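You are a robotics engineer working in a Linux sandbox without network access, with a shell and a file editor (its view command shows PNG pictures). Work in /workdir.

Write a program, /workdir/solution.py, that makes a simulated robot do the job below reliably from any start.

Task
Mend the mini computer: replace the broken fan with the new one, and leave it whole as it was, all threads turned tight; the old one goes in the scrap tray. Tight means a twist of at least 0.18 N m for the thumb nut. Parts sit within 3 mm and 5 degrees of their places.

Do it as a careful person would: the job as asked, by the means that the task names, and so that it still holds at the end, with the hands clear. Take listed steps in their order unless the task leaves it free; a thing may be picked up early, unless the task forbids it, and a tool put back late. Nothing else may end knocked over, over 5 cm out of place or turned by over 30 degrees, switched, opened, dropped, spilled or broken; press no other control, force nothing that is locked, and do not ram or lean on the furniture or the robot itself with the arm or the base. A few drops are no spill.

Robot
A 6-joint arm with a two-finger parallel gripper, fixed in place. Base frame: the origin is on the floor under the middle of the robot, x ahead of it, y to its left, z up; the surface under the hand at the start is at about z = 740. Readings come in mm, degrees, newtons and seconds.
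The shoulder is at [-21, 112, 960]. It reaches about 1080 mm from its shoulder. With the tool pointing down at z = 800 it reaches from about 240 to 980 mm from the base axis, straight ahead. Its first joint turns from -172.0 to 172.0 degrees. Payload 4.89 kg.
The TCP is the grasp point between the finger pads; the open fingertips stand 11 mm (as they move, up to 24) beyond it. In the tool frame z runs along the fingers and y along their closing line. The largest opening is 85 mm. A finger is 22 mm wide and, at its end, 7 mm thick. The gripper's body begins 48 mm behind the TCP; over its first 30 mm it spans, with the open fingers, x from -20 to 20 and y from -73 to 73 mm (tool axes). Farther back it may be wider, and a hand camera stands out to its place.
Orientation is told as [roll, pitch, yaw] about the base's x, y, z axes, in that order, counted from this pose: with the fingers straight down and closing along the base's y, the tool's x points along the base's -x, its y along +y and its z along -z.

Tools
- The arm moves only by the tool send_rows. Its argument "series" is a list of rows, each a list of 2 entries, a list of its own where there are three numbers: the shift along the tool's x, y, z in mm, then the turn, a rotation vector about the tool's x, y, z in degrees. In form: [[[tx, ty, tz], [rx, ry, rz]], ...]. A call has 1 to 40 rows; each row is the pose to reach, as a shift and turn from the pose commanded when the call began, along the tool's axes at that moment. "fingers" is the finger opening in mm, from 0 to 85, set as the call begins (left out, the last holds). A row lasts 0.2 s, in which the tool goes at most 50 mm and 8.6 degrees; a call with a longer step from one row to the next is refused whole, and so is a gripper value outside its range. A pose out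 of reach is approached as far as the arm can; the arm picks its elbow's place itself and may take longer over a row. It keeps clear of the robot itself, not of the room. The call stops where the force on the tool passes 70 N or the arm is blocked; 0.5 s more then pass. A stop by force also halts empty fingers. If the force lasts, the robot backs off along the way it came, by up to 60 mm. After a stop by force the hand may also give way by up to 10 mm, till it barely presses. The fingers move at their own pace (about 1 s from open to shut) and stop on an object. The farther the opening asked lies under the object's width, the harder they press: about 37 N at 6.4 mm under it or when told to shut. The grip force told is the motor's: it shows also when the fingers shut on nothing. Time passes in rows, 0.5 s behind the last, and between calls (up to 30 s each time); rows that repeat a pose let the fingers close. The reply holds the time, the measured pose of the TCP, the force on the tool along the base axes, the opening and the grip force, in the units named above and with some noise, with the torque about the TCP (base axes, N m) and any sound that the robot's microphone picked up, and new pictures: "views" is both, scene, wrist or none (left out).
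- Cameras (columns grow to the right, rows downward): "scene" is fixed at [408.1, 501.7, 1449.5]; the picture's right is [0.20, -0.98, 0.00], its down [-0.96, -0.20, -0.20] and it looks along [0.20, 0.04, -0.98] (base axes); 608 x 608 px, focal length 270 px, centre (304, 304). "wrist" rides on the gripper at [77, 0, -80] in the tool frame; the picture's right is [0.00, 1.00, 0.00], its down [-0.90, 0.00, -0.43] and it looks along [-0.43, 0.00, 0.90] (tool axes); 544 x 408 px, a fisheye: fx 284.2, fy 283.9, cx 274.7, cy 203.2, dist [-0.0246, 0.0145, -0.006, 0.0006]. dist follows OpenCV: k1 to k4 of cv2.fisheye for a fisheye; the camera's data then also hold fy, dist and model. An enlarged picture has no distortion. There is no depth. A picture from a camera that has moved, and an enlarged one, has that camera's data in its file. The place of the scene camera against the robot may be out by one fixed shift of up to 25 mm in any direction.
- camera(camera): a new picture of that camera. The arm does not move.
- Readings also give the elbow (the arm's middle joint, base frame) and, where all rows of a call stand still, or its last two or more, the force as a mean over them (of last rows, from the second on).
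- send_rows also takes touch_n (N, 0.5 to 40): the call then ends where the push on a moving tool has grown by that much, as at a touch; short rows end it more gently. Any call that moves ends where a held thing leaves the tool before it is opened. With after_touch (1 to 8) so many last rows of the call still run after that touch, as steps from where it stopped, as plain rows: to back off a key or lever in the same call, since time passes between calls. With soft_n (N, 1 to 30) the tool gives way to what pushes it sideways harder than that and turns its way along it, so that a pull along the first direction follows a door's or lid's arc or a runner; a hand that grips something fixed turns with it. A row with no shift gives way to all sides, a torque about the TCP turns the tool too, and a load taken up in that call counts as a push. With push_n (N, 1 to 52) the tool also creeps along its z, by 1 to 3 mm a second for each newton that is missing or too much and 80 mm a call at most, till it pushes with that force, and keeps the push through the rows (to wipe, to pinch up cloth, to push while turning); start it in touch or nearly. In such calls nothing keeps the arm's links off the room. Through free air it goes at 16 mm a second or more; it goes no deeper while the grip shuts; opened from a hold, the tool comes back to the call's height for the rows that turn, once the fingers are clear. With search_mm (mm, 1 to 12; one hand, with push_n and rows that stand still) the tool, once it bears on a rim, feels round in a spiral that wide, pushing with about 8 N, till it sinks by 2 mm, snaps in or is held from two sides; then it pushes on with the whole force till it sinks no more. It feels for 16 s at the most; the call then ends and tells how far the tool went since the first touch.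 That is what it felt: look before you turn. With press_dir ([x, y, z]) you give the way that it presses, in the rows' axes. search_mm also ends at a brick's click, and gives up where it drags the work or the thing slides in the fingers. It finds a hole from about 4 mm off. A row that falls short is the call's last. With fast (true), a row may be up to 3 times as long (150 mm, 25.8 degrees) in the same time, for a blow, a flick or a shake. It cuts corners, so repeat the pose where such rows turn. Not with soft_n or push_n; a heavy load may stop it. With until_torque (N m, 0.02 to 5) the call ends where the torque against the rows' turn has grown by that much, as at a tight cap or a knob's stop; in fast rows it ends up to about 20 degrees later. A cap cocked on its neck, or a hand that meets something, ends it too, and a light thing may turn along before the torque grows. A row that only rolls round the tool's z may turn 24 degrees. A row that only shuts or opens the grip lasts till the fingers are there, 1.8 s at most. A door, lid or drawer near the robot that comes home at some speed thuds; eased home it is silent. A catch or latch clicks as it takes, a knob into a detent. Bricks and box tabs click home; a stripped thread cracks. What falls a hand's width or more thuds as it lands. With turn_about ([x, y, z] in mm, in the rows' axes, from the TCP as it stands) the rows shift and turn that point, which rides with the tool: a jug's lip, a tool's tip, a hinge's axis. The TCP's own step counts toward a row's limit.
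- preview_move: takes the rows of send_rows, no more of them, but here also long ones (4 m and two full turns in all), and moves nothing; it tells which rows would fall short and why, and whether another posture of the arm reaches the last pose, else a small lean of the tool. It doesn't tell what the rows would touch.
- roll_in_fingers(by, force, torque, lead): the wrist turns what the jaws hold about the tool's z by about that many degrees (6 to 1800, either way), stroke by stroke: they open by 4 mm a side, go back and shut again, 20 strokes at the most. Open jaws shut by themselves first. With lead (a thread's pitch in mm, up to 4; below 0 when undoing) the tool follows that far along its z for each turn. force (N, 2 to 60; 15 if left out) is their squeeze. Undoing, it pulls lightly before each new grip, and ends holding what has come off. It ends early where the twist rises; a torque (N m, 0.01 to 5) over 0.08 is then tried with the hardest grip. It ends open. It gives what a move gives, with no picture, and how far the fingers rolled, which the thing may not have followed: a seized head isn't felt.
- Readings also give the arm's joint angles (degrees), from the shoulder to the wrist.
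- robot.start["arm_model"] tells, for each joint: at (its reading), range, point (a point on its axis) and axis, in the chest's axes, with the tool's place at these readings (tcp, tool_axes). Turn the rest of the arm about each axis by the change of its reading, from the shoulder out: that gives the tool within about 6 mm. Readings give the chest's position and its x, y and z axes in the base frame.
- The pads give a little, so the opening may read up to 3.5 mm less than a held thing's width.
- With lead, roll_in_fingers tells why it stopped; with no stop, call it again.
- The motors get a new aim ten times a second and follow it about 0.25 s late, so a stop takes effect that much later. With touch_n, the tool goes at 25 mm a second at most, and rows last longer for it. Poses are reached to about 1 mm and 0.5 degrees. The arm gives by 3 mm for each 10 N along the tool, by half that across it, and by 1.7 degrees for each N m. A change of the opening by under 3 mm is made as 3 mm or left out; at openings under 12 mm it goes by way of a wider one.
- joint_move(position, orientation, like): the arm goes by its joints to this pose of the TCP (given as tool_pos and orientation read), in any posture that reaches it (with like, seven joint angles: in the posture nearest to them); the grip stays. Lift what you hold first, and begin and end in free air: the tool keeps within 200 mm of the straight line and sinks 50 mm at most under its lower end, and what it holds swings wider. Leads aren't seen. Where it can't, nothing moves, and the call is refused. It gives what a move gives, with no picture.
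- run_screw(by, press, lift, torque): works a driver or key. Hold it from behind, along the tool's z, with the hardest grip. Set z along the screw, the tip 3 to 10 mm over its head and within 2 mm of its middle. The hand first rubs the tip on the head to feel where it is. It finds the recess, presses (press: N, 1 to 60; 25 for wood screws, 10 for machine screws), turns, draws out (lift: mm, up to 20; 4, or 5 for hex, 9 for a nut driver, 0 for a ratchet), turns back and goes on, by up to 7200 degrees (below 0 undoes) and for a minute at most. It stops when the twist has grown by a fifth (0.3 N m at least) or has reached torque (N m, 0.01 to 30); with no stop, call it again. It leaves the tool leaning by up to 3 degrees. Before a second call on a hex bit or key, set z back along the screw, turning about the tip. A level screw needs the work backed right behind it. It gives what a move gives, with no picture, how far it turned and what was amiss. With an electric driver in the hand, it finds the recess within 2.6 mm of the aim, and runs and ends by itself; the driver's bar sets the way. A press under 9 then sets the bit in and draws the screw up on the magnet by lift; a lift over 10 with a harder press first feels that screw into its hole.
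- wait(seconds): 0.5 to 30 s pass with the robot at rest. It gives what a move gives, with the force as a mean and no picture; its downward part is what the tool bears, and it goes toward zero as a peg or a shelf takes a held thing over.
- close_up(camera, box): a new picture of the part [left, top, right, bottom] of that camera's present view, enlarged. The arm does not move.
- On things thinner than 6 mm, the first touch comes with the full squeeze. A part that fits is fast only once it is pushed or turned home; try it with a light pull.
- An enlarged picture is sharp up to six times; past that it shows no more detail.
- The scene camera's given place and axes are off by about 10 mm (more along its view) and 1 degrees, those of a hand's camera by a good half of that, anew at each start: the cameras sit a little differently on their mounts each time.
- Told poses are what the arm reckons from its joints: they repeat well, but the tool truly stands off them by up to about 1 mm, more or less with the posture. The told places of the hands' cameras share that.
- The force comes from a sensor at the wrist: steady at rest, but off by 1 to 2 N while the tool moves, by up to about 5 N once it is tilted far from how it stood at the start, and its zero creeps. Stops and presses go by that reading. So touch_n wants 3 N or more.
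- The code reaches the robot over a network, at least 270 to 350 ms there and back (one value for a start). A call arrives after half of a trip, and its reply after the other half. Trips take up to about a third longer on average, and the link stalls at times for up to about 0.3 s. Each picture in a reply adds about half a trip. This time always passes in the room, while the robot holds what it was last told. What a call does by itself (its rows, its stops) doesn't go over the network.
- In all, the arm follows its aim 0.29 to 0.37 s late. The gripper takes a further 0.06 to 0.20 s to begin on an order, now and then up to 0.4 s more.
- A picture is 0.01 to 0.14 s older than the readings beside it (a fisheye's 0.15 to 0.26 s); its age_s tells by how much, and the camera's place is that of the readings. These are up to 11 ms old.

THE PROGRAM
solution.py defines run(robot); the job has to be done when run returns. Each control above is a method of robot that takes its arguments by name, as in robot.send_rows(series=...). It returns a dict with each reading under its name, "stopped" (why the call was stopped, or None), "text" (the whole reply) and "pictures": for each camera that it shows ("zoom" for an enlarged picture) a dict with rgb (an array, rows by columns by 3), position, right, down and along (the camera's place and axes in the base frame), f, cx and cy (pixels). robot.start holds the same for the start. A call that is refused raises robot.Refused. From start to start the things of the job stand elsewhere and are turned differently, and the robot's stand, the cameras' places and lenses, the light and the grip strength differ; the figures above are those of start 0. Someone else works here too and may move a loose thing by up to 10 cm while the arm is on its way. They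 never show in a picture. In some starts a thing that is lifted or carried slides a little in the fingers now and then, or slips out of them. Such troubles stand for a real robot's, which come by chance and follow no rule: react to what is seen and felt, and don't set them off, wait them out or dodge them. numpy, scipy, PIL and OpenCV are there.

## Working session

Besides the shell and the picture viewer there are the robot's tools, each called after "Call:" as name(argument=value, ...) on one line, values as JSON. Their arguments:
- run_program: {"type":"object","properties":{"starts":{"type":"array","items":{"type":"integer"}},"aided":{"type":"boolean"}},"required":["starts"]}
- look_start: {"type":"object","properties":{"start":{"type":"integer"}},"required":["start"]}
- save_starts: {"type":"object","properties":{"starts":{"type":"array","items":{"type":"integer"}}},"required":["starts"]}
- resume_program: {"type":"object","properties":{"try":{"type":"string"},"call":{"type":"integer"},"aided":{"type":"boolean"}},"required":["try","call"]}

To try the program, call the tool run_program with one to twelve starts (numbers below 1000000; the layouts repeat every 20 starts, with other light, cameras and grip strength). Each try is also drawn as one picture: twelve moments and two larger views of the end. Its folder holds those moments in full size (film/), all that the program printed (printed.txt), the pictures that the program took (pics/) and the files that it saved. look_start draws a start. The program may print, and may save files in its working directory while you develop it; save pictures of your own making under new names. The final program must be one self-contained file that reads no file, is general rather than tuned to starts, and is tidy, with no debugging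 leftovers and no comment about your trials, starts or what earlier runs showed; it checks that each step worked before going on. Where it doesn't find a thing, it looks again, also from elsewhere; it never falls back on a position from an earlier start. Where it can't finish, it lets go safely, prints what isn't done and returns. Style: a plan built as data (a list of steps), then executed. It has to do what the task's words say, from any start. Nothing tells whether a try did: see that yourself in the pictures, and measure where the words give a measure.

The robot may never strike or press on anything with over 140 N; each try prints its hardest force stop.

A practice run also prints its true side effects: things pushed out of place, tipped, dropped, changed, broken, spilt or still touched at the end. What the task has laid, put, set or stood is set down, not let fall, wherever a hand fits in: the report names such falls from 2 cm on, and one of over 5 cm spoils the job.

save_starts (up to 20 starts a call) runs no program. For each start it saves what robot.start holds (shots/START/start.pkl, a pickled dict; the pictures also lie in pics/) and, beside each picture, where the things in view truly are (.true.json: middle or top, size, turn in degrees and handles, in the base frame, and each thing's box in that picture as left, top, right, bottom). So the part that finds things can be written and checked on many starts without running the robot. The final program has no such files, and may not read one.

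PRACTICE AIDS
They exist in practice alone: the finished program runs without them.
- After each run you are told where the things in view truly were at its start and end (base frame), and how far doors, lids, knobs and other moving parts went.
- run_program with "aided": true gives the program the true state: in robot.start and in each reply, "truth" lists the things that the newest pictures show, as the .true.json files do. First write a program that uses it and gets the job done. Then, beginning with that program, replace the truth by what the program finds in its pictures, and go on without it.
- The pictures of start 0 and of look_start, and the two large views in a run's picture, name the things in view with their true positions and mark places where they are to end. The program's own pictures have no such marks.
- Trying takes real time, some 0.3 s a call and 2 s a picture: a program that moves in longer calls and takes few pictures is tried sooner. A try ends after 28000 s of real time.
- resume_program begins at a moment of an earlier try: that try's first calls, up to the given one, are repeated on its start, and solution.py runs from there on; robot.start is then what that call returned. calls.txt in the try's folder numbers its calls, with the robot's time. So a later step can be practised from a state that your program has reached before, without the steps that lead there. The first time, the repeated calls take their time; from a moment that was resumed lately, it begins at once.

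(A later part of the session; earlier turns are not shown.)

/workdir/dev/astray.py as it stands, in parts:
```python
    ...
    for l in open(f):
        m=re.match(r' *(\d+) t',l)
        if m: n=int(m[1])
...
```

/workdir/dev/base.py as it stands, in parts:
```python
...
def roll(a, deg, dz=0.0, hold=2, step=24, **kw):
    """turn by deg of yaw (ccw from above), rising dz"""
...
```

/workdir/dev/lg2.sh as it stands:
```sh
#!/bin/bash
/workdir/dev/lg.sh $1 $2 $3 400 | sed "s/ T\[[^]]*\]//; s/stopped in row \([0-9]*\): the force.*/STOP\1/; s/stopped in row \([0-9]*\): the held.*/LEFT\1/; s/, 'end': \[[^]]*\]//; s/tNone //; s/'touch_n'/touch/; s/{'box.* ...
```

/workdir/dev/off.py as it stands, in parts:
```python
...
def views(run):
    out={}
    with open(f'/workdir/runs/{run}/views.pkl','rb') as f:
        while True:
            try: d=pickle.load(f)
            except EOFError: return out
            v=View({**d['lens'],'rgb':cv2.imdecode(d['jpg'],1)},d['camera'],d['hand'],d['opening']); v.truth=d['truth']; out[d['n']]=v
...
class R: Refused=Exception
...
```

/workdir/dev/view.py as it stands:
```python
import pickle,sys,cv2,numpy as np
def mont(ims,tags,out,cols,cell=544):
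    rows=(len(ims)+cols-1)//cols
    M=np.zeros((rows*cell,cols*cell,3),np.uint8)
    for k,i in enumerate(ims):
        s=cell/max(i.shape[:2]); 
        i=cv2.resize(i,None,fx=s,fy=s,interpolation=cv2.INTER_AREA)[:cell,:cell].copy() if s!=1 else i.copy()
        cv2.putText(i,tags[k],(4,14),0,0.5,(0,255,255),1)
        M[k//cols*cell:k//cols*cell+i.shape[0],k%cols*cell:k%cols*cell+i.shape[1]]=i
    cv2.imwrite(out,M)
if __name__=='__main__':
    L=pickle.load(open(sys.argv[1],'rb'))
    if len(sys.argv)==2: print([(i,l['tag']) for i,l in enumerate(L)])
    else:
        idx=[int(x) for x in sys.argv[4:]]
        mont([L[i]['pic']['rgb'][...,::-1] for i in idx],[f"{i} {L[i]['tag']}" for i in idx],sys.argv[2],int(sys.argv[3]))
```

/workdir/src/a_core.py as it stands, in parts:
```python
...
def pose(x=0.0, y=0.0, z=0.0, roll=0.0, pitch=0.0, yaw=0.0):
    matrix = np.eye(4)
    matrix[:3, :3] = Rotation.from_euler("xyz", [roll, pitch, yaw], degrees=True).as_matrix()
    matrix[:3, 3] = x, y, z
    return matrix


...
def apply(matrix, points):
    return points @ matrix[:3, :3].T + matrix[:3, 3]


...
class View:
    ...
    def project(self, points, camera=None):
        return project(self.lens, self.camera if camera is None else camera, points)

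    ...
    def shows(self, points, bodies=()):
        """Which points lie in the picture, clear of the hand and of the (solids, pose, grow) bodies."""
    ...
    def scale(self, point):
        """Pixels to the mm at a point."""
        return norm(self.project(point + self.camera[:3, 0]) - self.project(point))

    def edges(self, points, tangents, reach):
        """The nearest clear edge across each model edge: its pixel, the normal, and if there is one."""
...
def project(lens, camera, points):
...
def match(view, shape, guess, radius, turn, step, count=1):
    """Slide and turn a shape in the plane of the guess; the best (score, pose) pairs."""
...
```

View /tmp/m.png

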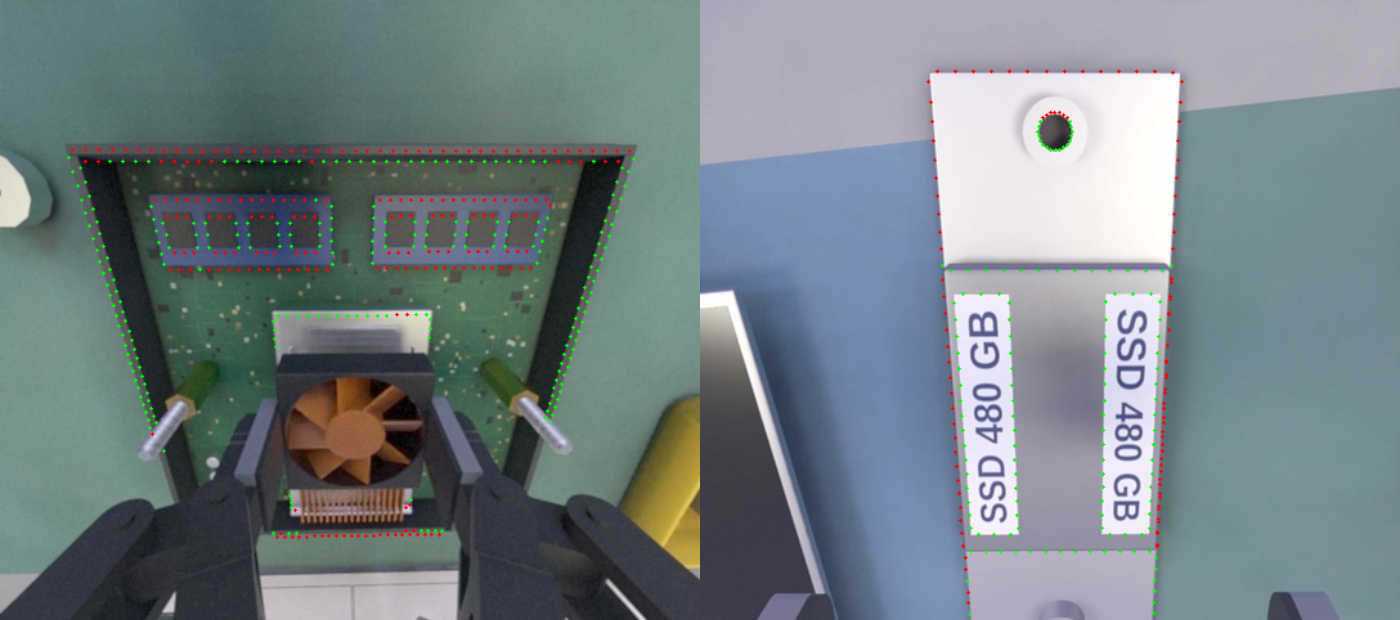

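```bash
cd /workdir && cat > dev/resid.py <<'E'
import sys,re; sys.path.insert(0,'/workdir/dev')
import off; from off import *
name=sys.argv[1]; sh=getattr(off,name); sp=float(sys.argv[2])
tags=[]
for k,(o,z) in enumerate(sh.lines):
    for i,(a,b) in enumerate(zip(o,np.roll(o,-1,0))):
        tags+=[(k,i%2 if len(o)==4 else 0)]*max(1,round(norm(b-a)/sp))
tags=np.array(tags); R={}
for run in sorted(glob.glob('/workdir/runs/022_start*')):
    run=run.split('/')[-1]; V=views(run); n=0; done=set()
    for l in open(f'/workdir/runs/{run}/log.txt'):
        m=re.match(r' *(\d+) t',l)
        if m: n=int(m[1])
        m=re.match(r' +refine (\w+) (\[.*?\]) ([\d.]+) hand: (\[.*\])',l)
        if m and m[1]==name and float(m[3])>0.62 and n in V and n not in done:
            done.add(n); v=V[n]; p=pose(*eval(m[2])); kind='wide' if 'dist' in v.lens else 'held' if eval(m[4])[2]>-45 else 'close'
            P=apply(p,sh.points); s=v.shows(P,[(sh.solids,p,-0.25)]); sc=v.scale(p[:3,3])
            T=sh.tangents[s]; px,ac,cl=v.edges(P[s],T@p[:3,:3].T,max(2,.8*sc)); u=v.project(P[s])
            out=v.project(apply(p,sh.points[s]+np.c_[T[:,1],-T[:,0],0*T[:,0]]))-u
            r=((px-u)*ac).sum(1); mm=r/(out*ac).sum(1); ok=cl&(np.abs(r)<max(.9,sh.blur*sc))
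            for t,a,b,c in zip(tags[s],mm,ok,cl): R.setdefault((tuple(t),kind),[]).append((a if c else np.nan,b))
for t in sorted({k[0] for k in R}):
    print([int(x) for x in t],'z',sh.lines[t[0]][1],*[f"{k}: n{len(R[t,k])} out{np.nanmedian(np.array(R[t,k])[:,0]):+.2f} ok{np.array(R[t,k])[:,1].mean():.2f} " for k in('close','held','wide') if (t,k) in R])
E
python3 dev/resid.py CADDY 4; echo; python3 dev/resid.py NEW_FAN 3; echo;  python3 dev/resid.py OLD_FAN 3
```

```text
[0, 0] z 3.4 close: n3178 out-0.26 ok0.55  held: n1550 out-0.14 ok0.80  wide: n699 out-0.10 ok0.86 
[0, 1] z 3.4 close: n1285 out+0.00 ok0.91  held: n944 out+0.05 ok0.97  wide: n318 out+0.12 ok0.97 
[1, 0] z 11.8 close: n1938 out-0.31 ok0.47  held: n1063 out-0.16 ok0.57  wide: n456 out-1.31 ok0.39 
[1, 1] z 11.8 close: n1326 out+0.07 ok0.95  held: n1066 out-0.04 ok0.85  wide: n312 out+0.64 ok0.59 
[2, 0] z 11.8 close: n1632 out+0.03 ok1.00  held: n1312 out+0.06 ok0.99  wide: n384 out+0.25 ok0.66 
[2, 1] z 11.8 close: n306 out+0.02 ok0.97  held: n246 out-0.02 ok0.80  wide: n72 out+0.09 ok1.00 
[3, 0] z 11.8 close: n1632 out+0.04 ok0.99  held: n1312 out+0.05 ok0.99  wide: n384 out+0.36 ok0.97 
[3, 1] z 11.8 close: n306 out+0.01 ok0.96  held: n246 out-0.03 ok0.85  wide: n72 out+0.21 ok1.00 
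[4, 0] z 12 close: n1224 out-0.05 ok0.86  held: n984 out-0.01 ok0.95  wide: n288 out-0.62 ok0.60 
[5, 0] z 12 close: n1224 out-0.17 ok0.85  held: n890 out-0.18 ok0.97  wide: n288 out-0.85 ok0.71 

[0, 0] z 15 close: n782 out-0.14 ok0.76  held: n462 out-0.00 ok0.85  wide: n510 out+0.04 ok0.85 
[0, 1] z 15 close: n782 out-0.20 ok0.54  held: n952 out-0.01 ok0.98  wide: n510 out+0.10 ok0.75 
[1, 0] z 0 close: n68 out+0.03 ok1.00  wide: n221 out-0.51 ok0.90 
[1, 1] z 0 close: n323 out-0.01 ok0.97  held: n476 out-0.14 ok0.65  wide: n255 out-0.32 ok0.78 
[2, 0] z 15 close: n828 out+0.08 ok0.71  held: n1008 out+0.20 ok0.49  wide: n540 out+0.23 ok0.67 

[0, 0] z 15 close: n782 out-0.10 ok0.82  held: n410 out-0.03 ok0.93  wide: n204 out+0.03 ok0.90 
[0, 1] z 15 close: n782 out-0.11 ok0.87  held: n782 out-0.01 ok0.99  wide: n204 out-0.05 ok0.93 
[1, 0] z 0 wide: n102 out-0.46 ok0.89 
[1, 1] z 0 close: n391 out-0.30 ok0.39  held: n391 out-0.44 ok0.32  wide: n102 out-0.72 ok0.51 
[2, 0] z 15 close: n828 out+0.06 ok0.97  held: n828 out+0.10 ok0.87  wide: n216 out-0.05 ok0.97 
```

```bash
cd /workdir && wc -l src/*.py && cat src/a_core.py
```

```text
  565 src/a_core.py
  713 src/b_job.py
   43 src/c_run.py
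 1321 total
"""Replace the broken fan of the mini computer and leave the computer whole.

The parts are found by fitting models of their edges to pictures from the wrist camera, which is
first calibrated on the computer itself.  Lengths are in mm, angles in degrees, forces in N.
A pose is a 4 x 4 matrix.  The frame of a thing has its origin in the middle of its underside.
The frame of the hand has its origin at the TCP, z up the fingers and y along their closing line.
"""
import itertools
import math

import cv2
import numpy as np
from numpy.lib.stride_tricks import sliding_window_view
from numpy.linalg import inv, norm
from scipy.spatial.transform import Rotation

BENCH_Z = 740.0         # rough height of the bench; the true one is felt
PITCH = 1.0             # of the studs' thread
STUD_Y, STUD_TOP = 68.0, 64.4
TRAVEL = 116.0          # height of the TCP over the bench at which the hand clears everything
GAP, MARGIN = 8.0, 6.0  # kept under and beside a thing that is carried
REACH, WRIST = 895.0, 240.0     # of the upright hand from the first axis; from the TCP to the wrist
SNUG, TIGHT = 0.1, 0.3     # N m, at which a nut has met the brace, and to which it is tightened
ATTEMPTS = 8
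TOOL_AXES = np.diag([-1.0, 1.0, -1.0])      # the tool's axes in the frame of the hand


class Trouble(Exception):
    """An attempt has failed; the step may be tried again."""


class Stuck(Exception):
    """The job cannot go on."""


# ---------------------------------------------------------------------------------------- poses

def pose(x=0.0, y=0.0, z=0.0, roll=0.0, pitch=0.0, yaw=0.0):
    matrix = np.eye(4)
    matrix[:3, :3] = Rotation.from_euler("xyz", [roll, pitch, yaw], degrees=True).as_matrix()
    matrix[:3, 3] = x, y, z
    return matrix


def numbers(matrix):
    """x, y, z, roll, pitch and yaw of a pose."""
    return np.r_[matrix[:3, 3], Rotation.from_matrix(matrix[:3, :3]).as_euler("xyz", degrees=True)]


def apply(matrix, points):
    return points @ matrix[:3, :3].T + matrix[:3, 3]


def raised(matrix, height, axis=(0, 0, 1)):
    return pose(*height * np.array(axis)) @ matrix


def levelled(matrix, z):
    return pose(*matrix[:2, 3], z, yaw=yaw_of(matrix))


def yaw_of(matrix):
    return math.degrees(math.atan2(matrix[1, 0], matrix[0, 0]))


def tilt_of(matrix):
    return math.degrees(math.acos(np.clip(matrix[2, 2], -1, 1)))


def wrap(angle, period=360.0):
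    return (angle + period / 2) % period - period / 2


# --------------------------------------------------------------------------------------- shapes

def box(x0, x1, y0, y1):
    (x0, x1), (y0, y1) = sorted((x0, x1)), sorted((y0, y1))
    return np.array([(x0, y0), (x1, y0), (x1, y1), (x0, y1)], float)


def oblong(length, width):
    return box(-length / 2, length / 2, -width / 2, width / 2)


def bevelled(length, width, bevel):
    x, y = length / 2, width / 2
    half = np.array([(x - bevel, -y), (x, bevel - y), (x, y - bevel), (x - bevel, y)])
    return np.r_[half, -half]


def disc(radius, x=0.0, y=0.0, sides=24):
    """A regular polygon whose flats lie at that radius."""
    angle = (np.arange(sides) + 0.5) * 2 * np.pi / sides
    return np.c_[np.cos(angle), np.sin(angle)] * radius / math.cos(math.pi / sides) + (x, y)


class Solid:
    """An upright convex prism, kept as its bounding planes."""

    def __init__(self, outline, low, high):
        side = np.roll(outline, -1, 0) - outline
        outward = np.c_[side[:, 1], -side[:, 0]] / norm(side, axis=1)[:, None]
        self.normals = np.r_[np.c_[outward, np.zeros(len(side))], [(0, 0, 1), (0, 0, -1)]]
        self.offsets = np.r_[(outward * outline).sum(1), high, -low]
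        self.corners = np.array([(x, y, z) for x, y in outline for z in (low, high)])
        self.outline, self.low, self.high = outline, low, high

    def distance(self, points):
        return (points @ self.normals.T - self.offsets).max(-1)

    def covers(self, points, margin):
        """Which points lie over or under the prism, grown by a margin."""
        return (points @ self.normals[:-2].T - self.offsets[:-2]).max(-1) < margin

    def sole(self):
        """Points spread over the rectangle round its underside."""
        x, y = (np.linspace(low, high, math.ceil((high - low) / MARGIN) + 1)
                for low, high in zip(self.outline.min(0), self.outline.max(0)))
        return np.array(list(itertools.product(x, y, [self.low])))

    def hides(self, eye, points, grow):
        """Whether the prism, grown by so much, lies between the eye and each point."""
        room = self.offsets + grow - self.normals @ eye
        rate = (points - eye) @ self.normals.T
        meet = room / np.where(np.abs(rate) < 1e-9, 1e-9, rate)
        enter = np.where(rate <= -1e-9, meet, 0).max(1)
        leave = np.where(rate > -1e-9, meet, 1).min(1)
        return enter < np.minimum(leave, 1)


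class Shape:
    """What a thing looks like: its edges and how sharp they are, its body, its symmetry and its colour."""

    def __init__(self, lines, solids, symmetry=360, tint=None, spots=(), spacing=4.0, blur=0.25):
        points, tangents = [], []
        for outline, z in lines:
            for start, end in zip(outline, np.roll(outline, -1, 0)):
                count = max(1, round(norm(end - start) / spacing))
                for share in (np.arange(count) + 0.5) / count:
                    points.append((*(start + share * (end - start)), z))
                    tangents.append((*(end - start) / norm(end - start), 0))
        self.points, self.tangents = np.array(points), np.array(tangents)
        self.lines, self.prisms, self.solids = lines, solids, [Solid(*solid) for solid in solids]
        covered = [solid.hides(np.array([0, 0, 1e4]), self.points, -0.25) for solid in self.solids]
        self.upper = np.flatnonzero(~np.any(covered, 0) & (self.points[:, 2] > 0))
        self.corners = np.concatenate([solid.corners for solid in self.solids])
        self.height = self.corners[:, 2].max()
        self.radius = norm(self.corners[:, :2], axis=1).max()
        self.symmetry, self.tint, self.spots, self.blur = symmetry, tint, np.array(spots, float), blur


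def is_red(r, g, b):
    return (r > 1.5 * g) & (r > 1.3 * b)


def is_blue(r, g, b):
    return (b > 1.5 * r) & (b > 1.15 * g)


def is_orange(r, g, b):
    return (r > 1.25 * g) & (r > 1.7 * b)


def is_yellow(r, g, b):
    return (g > 1.6 * b) & (r > 0.95 * g) & (r < 1.7 * g)


def is_grey(r, g, b):
    return np.maximum.reduce([r, g, b]) < 1.7 * np.minimum.reduce([r, g, b])


def block(outline, height):
    """The edges of a prism that stands on z = 0."""
    return [(outline, height), (outline, 0)]


def walls(length, width, thickness, height):
    x, y = length / 2, width / 2
    return [(outline, 0, height) for s in (-1, 1) for outline in
            (box(-x, x, s * y, s * (y - thickness)), box(s * x, s * (x - thickness), -y, y))]


def fan_shape(tint):
    return Shape(block(oblong(50, 50), 15) + [(disc(23.4, sides=36), 15), (disc(10.3), 14.3)],
                 [(oblong(50, 50), 0, 15)], 90, tint,
                 [(x, y, 14.3) for x, y in disc(5, sides=6)], spacing=3)


SIDES = (-1, 1)
NUT = Shape([(disc(12.56, sides=12), 14), (disc(12.56, sides=12), 4), (disc(3.25), 14)],
            [(disc(12.56, sides=12), 4, 14), (disc(6, sides=6), 0, 4)],
            30, is_grey, [(x, y, 14) for x, y in disc(8, sides=6)], spacing=2)
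BRACE = Shape(block(oblong(160, 18), 8) + [(disc(3.63, s * STUD_Y), 8) for s in SIDES],
              [(oblong(160, 18), 0, 8)], 180, is_red, [(x, 0, 8) for x in range(-50, 51, 10)])
CADDY = Shape([(oblong(159.6, 55.8), 3.4), (oblong(76.8, 53.6), 11.8)]
              + [(box(-33, 33, s * 11.5, s * 24.5), 11.8) for s in SIDES]
              + [(disc(3.7, s * STUD_Y), 12) for s in SIDES],
              [(oblong(159.6, 55.8), 0, 3.4), (oblong(76.8, 53.6), 0, 11.8)]
              + [(disc(7, s * STUD_Y, sides=8), 0, 12) for s in SIDES],
              180, is_grey, [(x, s * 10, 11.8) for x in (-30, 0, 30) for s in SIDES])
DUCT = Shape(block(oblong(104.6, 59), 18)
             + [(box(x - 2.4, x + 2.4, -17.9, 17.9), 18) for x in (-37.85, -27.85, -17.85, -7.85)],
             [(oblong(104.6, 59), 0, 18)], 360, is_blue,
             [(x, s * 24, 18) for x in (-40, -20, 0, 20, 40) for s in SIDES])
OLD_FAN, NEW_FAN = fan_shape(is_grey), fan_shape(is_orange)
TRAY = Shape([(bevelled(119, 99, 5), 30), (bevelled(114, 94, 4), 30)],
             walls(119, 99, 2.5, 30) + [(oblong(119, 99), 0, 4)],
             180, is_yellow, [(s * 45, y, 4) for y in (-30, 0, 30) for s in SIDES], spacing=5, blur=1)
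CASE = Shape([(oblong(180, 180), 25.8), (oblong(174.3, 174.3), 25.8), (box(-32.7, 79, -32.55, 32.55), 17.7)]
             + [(box(-75.85, -50.2, s * 8.15, s * 75.8), 10.4) for s in SIDES]
             + [(box(-70.2, -56.8, s * (y - 5.7), s * (y + 5.7)), 10.9)
                for y in (18.5, 34.5, 50.5, 66.5) for s in SIDES]
             + [(disc(3, x, s * 72, sides=12), 13.8) for x in (50, 60, 70) for s in SIDES],
             walls(180, 180, 2.85, 25.8)
             + [(oblong(180, 180), 0, 7), (box(-32.7, 79, -32.55, 32.55), 0, 17.7), (box(29, 79, -26, 26), 0, 33)]
             + [(disc(5, 0, s * STUD_Y, sides=6), 0, 36.4) for s in SIDES]
             + [(disc(3, 0, s * STUD_Y, sides=6), 0, STUD_TOP) for s in SIDES])


def assembled(parts):
    """The shape of the case with these parts in their seats."""
    def moved(outline, seat):
        return outline @ seat[:2, :2].T + seat[:2, 3]

    lines = [(moved(outline, part.seat), z + part.seat[2, 3])
             for part in parts if part.shape is not NUT for outline, z in part.shape.lines]
    solids = [(moved(outline, part.seat), low + part.seat[2, 3], high + part.seat[2, 3])
              for part in parts for outline, low, high in part.shape.prisms]
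    return Shape(CASE.lines + lines, CASE.prisms + solids, 360, is_red,
                 [(0, y, 56.4) for y in range(-40, 41, 10)])


def finger_reach(opening):
    """How far the fingertips stand beyond the TCP; they swing on links as they close."""
    return math.sqrt(57.5 ** 2 - (opening / 2 - 5.5) ** 2) - 33.4


def hand_solids(opening):
    """The pads, the links behind them and the body of the gripper."""
    tip, y = -finger_reach(opening), opening / 2
    return [Solid(box(-20, 20, -73, 73), 48, 140)] + [Solid(*solid) for s in SIDES for solid in (
        (box(-11, 11, s * y, s * (y + 7.5)), tip, tip + 38),
        (box(-8, 8, s * (y + 7), s * (y + 14)), tip + 10, tip + 38),
        (box(-14, 14, s * (y + 5), s * (y + 24)), tip + 28, tip + 55),
        (box(-20, 20, s * (y + 2), s * max(y + 30, 62)), tip + 45, 50))]


CAMERA_BODY = Solid(box(-102, -20, -25, 25), 68, 140)


class Thing:
    """A thing of the job and what is known of its whereabouts."""

    def __init__(self, name, shape, seat=None, width=0.0, grip_height=0.0, grip_range=0.0, lead_in=0.0):
        self.name, self.shape = name, shape
        self.seat = seat                    # its place, in the frame of the case
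        self.width = width                  # between the faces that are gripped
        self.opening = width + 10           # of the fingers, as they come down round it or let it go
        self.grip_height = grip_height      # of the fingertips over its underside
        self.grip_range = grip_range        # how far from its middle it may be gripped
        self.lead_in = lead_in              # over its seat, where it first meets what guides it
        self.pose = None                    # in the base frame, while that is known
        self.seated = False
        self.astray = False                 # it lies somewhere near its pose, and perhaps not flat
        self.turns = 0.0                    # by which a nut stands undone


# --------------------------------------------------------------------------------------- vision

class View:
    """A picture, and the pose of the camera that took it (x right, y down, z along)."""

    def __init__(self, picture, camera, hand=None, opening=0.0):
        self.lens, self.camera, self.hand, self.opening = picture, camera, hand, opening
        self.image = cv2.GaussianBlur(picture["rgb"].astype(np.float32), (0, 0), 0.9)

    def project(self, points, camera=None):
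        return project(self.lens, self.camera if camera is None else camera, points)

    def sample(self, pixels):
        pixels = pixels.astype(np.float32)
        return cv2.remap(self.image, pixels[..., 0], pixels[..., 1], cv2.INTER_LINEAR,
                         borderMode=cv2.BORDER_REPLICATE)

    def shows(self, points, bodies=()):
        """Which points lie in the picture, clear of the hand and of the (solids, pose, grow) bodies."""
        pixels = self.project(points)
        size = np.array(self.image.shape[1::-1])
        ahead = apply(inv(self.camera), points)
        seen = ((pixels > 3) & (pixels < size - 4)).all(1) & (ahead[:, 2] > 0.53 * norm(ahead, axis=1))
        if self.hand is not None:
            bodies = [*bodies, (hand_solids(self.opening), self.hand, 0.7)]
        for solids, place, grow in bodies:
            eye, local = apply(inv(place), self.camera[:3, 3]), apply(inv(place), points)
            for solid in solids:
                seen &= ~solid.hides(eye, local, grow)
        return seen

    def scale(self, point):
        """Pixels to the mm at a point."""
        return norm(self.project(point + self.camera[:3, 0]) - self.project(point))

    def edges(self, points, tangents, reach):
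        """The nearest clear edge across each model edge: its pixel, the normal, and if there is one."""
        pixels = self.project(points)
        along = self.project(points + 0.1 * tangents) - pixels
        along /= norm(along, axis=1)[:, None] + 1e-9
        across = np.c_[-along[:, 1], along[:, 0]]
        steps = np.arange(-math.ceil(reach) - 1, math.ceil(reach) + 1.25, 0.5)
        line = pixels[:, None] + steps[None, :, None] * across[:, None]
        profile = np.mean([self.sample(line + k * along[:, None]) for k in (-2, 0, 2)], 0)
        slope = norm(profile[:, 2:] - profile[:, :-2], axis=2)
        before, middle, after, steps = slope[:, :-2], slope[:, 1:-1], slope[:, 2:], steps[2:-2]
        merit = np.minimum(middle, 20) * np.exp(-(steps / reach) ** 2) * ((middle > before) & (middle >= after))
        best = np.arange(len(points)), merit.argmax(1)
        bend = np.minimum(before[best] - 2 * middle[best] + after[best], -1e-6)
        shift = steps[best[1]] + 0.25 * np.clip((before[best] - after[best]) / bend, -1, 1)
        return pixels + shift[:, None] * across, across, (merit[best] > 0) & (middle[best] > 3)


def project(lens, camera, points):
    local = (points - camera[:3, 3]) @ camera[:3, :3]
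    if "dist" in lens:
        off_axis = np.hypot(local[..., 0], local[..., 1]) + 1e-9
        angle = np.arctan2(off_axis, local[..., 2])
        factor = angle * np.polyval([*lens["dist"][::-1], 1], angle ** 2) / off_axis
    else:
        factor = 1 / np.maximum(local[..., 2], 1e-3)
    return np.stack([lens["cx"] - 0.5 + lens["f"] * factor * local[..., 0],
                     lens["cy"] - 0.5 + lens.get("fy", lens["f"]) * factor * local[..., 1]], -1)


def camera_of(picture):
    """The pose that a picture tells for its camera."""
    camera = np.eye(4)
    axes = np.array([picture["right"], picture["down"], picture["along"]], float).T
    camera[:3, :3], camera[:3, 3] = Rotation.from_matrix(axes).as_matrix(), picture["position"]
    return camera


def plane_grid(place, half, step, z=0.0):
    """Points of a square grid, so many steps to each side, in a plane of that frame."""
    x, y = np.meshgrid(*[np.arange(-half, half + 1) * step] * 2, indexing="ij")
    return apply(place, np.stack([x, y, np.full(x.shape, z)], -1))


def edge_field(view, grid):
    """Edge directions on a grid, as complex numbers of twice the angle and of size up to one."""
    flat = view.sample(view.project(grid))
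    slope = (cv2.Sobel(flat, cv2.CV_32F, 0, 1) + 1j * cv2.Sobel(flat, cv2.CV_32F, 1, 0)) / 8
    field = (slope ** 2).sum(2)
    field = (field / (np.abs(field) + 16)).astype(np.complex64)
    return cv2.GaussianBlur(field.view(np.float32).reshape(*field.shape, 2), (0, 0), 0.9).view(np.complex64)[..., 0]


def match(view, shape, guess, radius, turn, step, count=1):
    """Slide and turn a shape in the plane of the guess; the best (score, pose) pairs."""
    upper = shape.upper[::max(1, len(shape.upper) // 150)]
    points, tangents = shape.points[upper], shape.tangents[upper]
    levels, level = np.unique(np.round(points[:, 2] / step / 2) * step * 2, return_inverse=True)
    slide, margin = math.ceil(radius / step), math.ceil(shape.radius / step) + 1
    fields = [edge_field(view, plane_grid(guess, slide + margin, step, points[level == k, 2].mean()))
              for k in range(len(levels))]
    windows = sliding_window_view(np.array(fields), (2 * slide + 1,) * 2, axis=(1, 2))
    turn = min(turn, shape.symmetry / 2)
    yaws = np.linspace(-turn, turn, 2 * math.ceil(math.radians(turn) * shape.radius / step / 2) + 1)
    scores = []
    for yaw in yaws:
        cells = np.round(apply(pose(yaw=yaw), points)[:, :2] / step).astype(int) + margin
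        along = apply(pose(yaw=yaw), tangents)
        weights = -(along[:, 0] - 1j * along[:, 1]).astype(np.complex64) ** 2 / len(points)
        scores.append(np.tensordot(weights, windows[level, cells[:, 0], cells[:, 1]], 1).real)
    score, best_yaw = np.max(scores, 0), yaws[np.argmax(scores, 0)]
    found, apart = [], math.ceil(6 / step)
    for _ in range(count):
        i, j = np.unravel_index(score.argmax(), score.shape)
        found.append((score[i, j], guess @ pose((i - slide) * step, (j - slide) * step, yaw=best_yaw[i, j])))
        score[max(0, i - apart):i + apart + 1, max(0, j - apart):j + apart + 1] = -1
    return found


def solve(residuals, start, doubt, tolerance):
    """Robust least squares, in which the unknowns are drawn to zero by their doubt."""
    values = np.array(start, float)
    for _ in range(4):
        errors = residuals(values)
        slopes = np.array([residuals(values + nudge) - errors for nudge in np.eye(len(values)) * 0.01]).T / 0.01
        weights = 1 / (tolerance ** 2 + errors ** 2) / 4
        values -= np.linalg.solve(slopes.T @ (slopes * weights[:, None]) + np.diag(doubt ** -2.0),
                                  slopes.T @ (errors * weights) + values / doubt ** 2)
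    return values


def refine(views, shape, guess, doubt, bodies=(), reach=2.5):
    """Draw a shape's edges onto those of the pictures; its pose and the share of them that agree.

    The share is marked down unless some of the edges along it and some across it agree.
    """
    doubt, change, place = np.array(doubt, float), np.zeros(6), guess
    scale = np.mean([view.scale(guess[:3, 3]) for view in views])
    for share in (1, 0.6, 0.35, 0.2, 0.1):
        span, found = max(2.0, reach * share * scale), []
        for view in views:
            seen = view.shows(apply(place, shape.points), [*bodies, (shape.solids, place, -0.25)])
            if seen.sum() < max(20, 0.15 * len(seen)):
                return place, 0.0
            found.append((view, seen, *view.edges(apply(place, shape.points[seen]),
                                                  shape.tangents[seen] @ place[:3, :3].T, span)))

        def residuals(values):
            points = apply(guess @ pose(*values), shape.points)
            return np.concatenate([np.where(clear, ((view.project(points[seen]) - pixels) * across).sum(1), 1e3)
                                   for view, seen, pixels, across, clear in found])

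        change = solve(residuals, change, doubt, span / 4)
        place = guess @ pose(*change)
    agree = np.abs(residuals(change)) < max(0.9, shape.blur * scale)
    along = np.concatenate([np.abs(shape.tangents[seen, 0]) > 0.7 for _, seen, *_ in found])
    return place, min(agree.sum() / max(len(agree), 0.35 * len(shape.upper) * len(views)),
                      *(0.25 + agree[part].sum() / max(part.sum(), 1) for part in (along, ~along)))


def has_tint(view, shape, place, bodies=()):
    if shape.tint is None:
        return True
    spots = apply(place, shape.spots)
    spots = spots[view.shows(spots, bodies)]
    return len(spots) > 1 and shape.tint(*view.sample(view.project(spots)[None])[0].T).mean() > 0.5


# ------------------------------------------------------------------------------------------ arm

class Arm:
    """Moves the hand through poses in the base frame, and takes its pictures."""

    def __init__(self, robot):
        self.robot, self.reading = robot, robot.start
        self.aim = self.hand()                          # the pose last commanded
        self.lens = robot.start["pictures"]["wrist"]
        self.mount = inv(self.hand()) @ camera_of(self.lens)
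        self.wrist_range = robot.start["arm_model"]["range"][-1][1] - 7
        self.first_axis = np.array(robot.start["arm_model"]["point"][0][:2]) + robot.start["chest position"][:2]

    def hand(self):
        return pose(*self.reading["tool_pos"], *self.reading["orientation"])

    def opening(self):
        return self.reading["grip_width"]

    def wrist(self, place):
        """The angle that the last joint will have at a pose."""
        bearing = [math.degrees(math.atan2(p[1, 3], p[0, 3])) for p in (self.hand(), place)]
        turn = yaw_of(self.hand()) - yaw_of(place) + bearing[1] - bearing[0]
        return wrap(self.reading["joint angles"][-1] + turn)

    def follow(self, path, **options):
        """Go through the poses, one to a row; tells whether the end was reached."""
        rows = []
        for place in path:
            step = inv(self.aim) @ place
            turn = Rotation.from_matrix(step[:3, :3]).as_rotvec(degrees=True)
            rows.append([(TOOL_AXES @ step[:3, 3]).tolist(), (TOOL_AXES @ turn).tolist()])
        self.reading = self.robot.send_rows(series=rows, **options)
        if not self.reading["stopped"]:
            self.aim = path[-1]
            return True
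        start, way, hand = self.aim, path[-1][:3, 3] - self.aim[:3, 3], self.hand()
        on_line = raised(start, way @ (hand - start)[:3, 3] / max(way @ way, 1), way)
        straight = norm(way) > 1 and np.allclose(start[:3, :3], path[-1][:3, :3], atol=0.01)
        self.aim = on_line if straight and norm((on_line - hand)[:3, 3]) < 2.5 else hand
        return False

    def glide(self, path, **options):
        """The same for a path of any length."""
        return all(self.follow(path[first:first + 40], **options) for first in range(0, len(path), 40))

    def within_reach(self, place):
        """The pose, leant about the TCP as far as it takes to reach it."""
        outward = (place @ pose(z=WRIST))[:2, 3] - self.first_axis
        lean = math.asin(np.clip((norm(outward) - REACH) / WRIST, 0, 0.4))
        leant = place.copy()
        axis = np.array([outward[1], -outward[0], 0]) / norm(outward)
        leant[:3, :3] = Rotation.from_rotvec(lean * axis).as_matrix() @ place[:3, :3]
        return leant

    def way(self, start, end):
        """The change of the numbers between two poses, turning the way round that the wrist allows."""
        change = numbers(end) - numbers(start)
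        turn = self.wrist(start) - self.wrist(end)
        change[5] = turn + wrap(change[5] - turn)
        return change

    def go(self, place, **options):
        """Go straight to a pose, through what should be free air."""
        change = self.way(self.aim, place)
        spare = abs(change[5]) - 8 * (norm(change[:3]) / 40 + 1)
        if spare > 24 and tilt_of(self.aim) < 3:
            self.must(self.spin(math.copysign(spare, change[5]), **options))
            change = self.way(self.aim, place)
        rows = max(1, math.ceil(norm(change[:3]) / 40), math.ceil(norm(change[3:]) / 8))
        shares = np.r_[0.35 / rows, (np.arange(1, rows + 1) - 0.3) / rows, 1, 1]
        self.must(self.glide([pose(*numbers(self.aim) + share * change) for share in shares], **options))

    def must(self, arrived):
        if not arrived:
            raise Trouble("the arm was stopped: " + self.reading["stopped"])

    def creep(self, rise, force, slow=8.0, axis=(0, 0, 1)):
        """Move straight up or down until that force is felt; tells whether it went all the way.

        The steps are short over the last so many mm of a way down and the first of a way up.
        """
        slow = min(slow, abs(rise))
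        short, rest = math.ceil(slow / 1.3), abs(rise) - slow
        long = math.ceil(rest / 5)
        steps = [slow / max(short, 1)] * short + [rest / max(long, 1)] * long
        heights = np.cumsum(steps if rise > 0 else steps[::-1]) * np.sign(rise)
        return self.glide([raised(self.aim, height, axis) for height in heights], touch_n=force)

    def settle(self, place):
        """Come down onto a pose in short steps, and take out the arm's offset on the way."""
        self.go(raised(place, 2.4))
        for height in (1.2, 0):
            offset = numbers(inv(self.hand()) @ raised(place, height + 1.2))
            aim = raised(self.aim @ pose(*0.7 * offset), -1.2)
            self.must(self.follow([aim, aim]))

    def spin(self, angle, rise=0.0, step=24.0, **options):
        """Turn the hand about its own axis, anticlockwise from above, after the fingers have moved."""
        rows = math.ceil(abs(angle) / step)
        first = 0 if "fingers" in options else 1
        return self.follow([self.aim @ pose(z=rise * k / rows, yaw=angle * k / rows)
                            for k in range(first, rows + 1)], **options)

    def stroke(self, way):
        """How far the wrist can spin that way (1 is anticlockwise), in whole eighths of a turn."""
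        return way * 45 * math.floor((self.wrist_range + way * self.reading["joint angles"][-1]) / 45)

    def grip(self, opening):
        self.follow([self.aim], fingers=float(np.clip(opening, 0, 85)))

    def force(self):
        """The upward force on the hand."""
        return self.reading["contact_force"][2]

    def heard(self, sound):
        return any(line.startswith("heard") and sound in line for line in self.reading["text"].splitlines())

    def twist(self):
        """The anticlockwise torque on the hand."""
        return self.reading["torque"][2]

    def look(self, points=None, margin=10.0):
        """A picture from the resting hand: the whole view, or a close-up of the points."""
        if points is None:
            picture = self.robot.camera(camera="wrist")["pictures"]["wrist"]
        else:
            around = np.concatenate([points + (x, y, 0) for x, y in oblong(2 * margin, 2 * margin)])
            pixels = project(self.lens, self.hand() @ self.mount, around)
            size = np.array(self.lens["rgb"].shape[1::-1])
            low = np.clip(pixels.min(0), size * 0.12, size * 0.75)
            high = np.clip(pixels.max(0), low + 40, size * 0.9)
            reply = self.robot.close_up(camera="wrist", box=[round(v) for v in (*low, *high)])
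            picture = reply["pictures"]["zoom"]
        return View(picture, self.hand() @ self.mount, self.hand(), self.opening())
```

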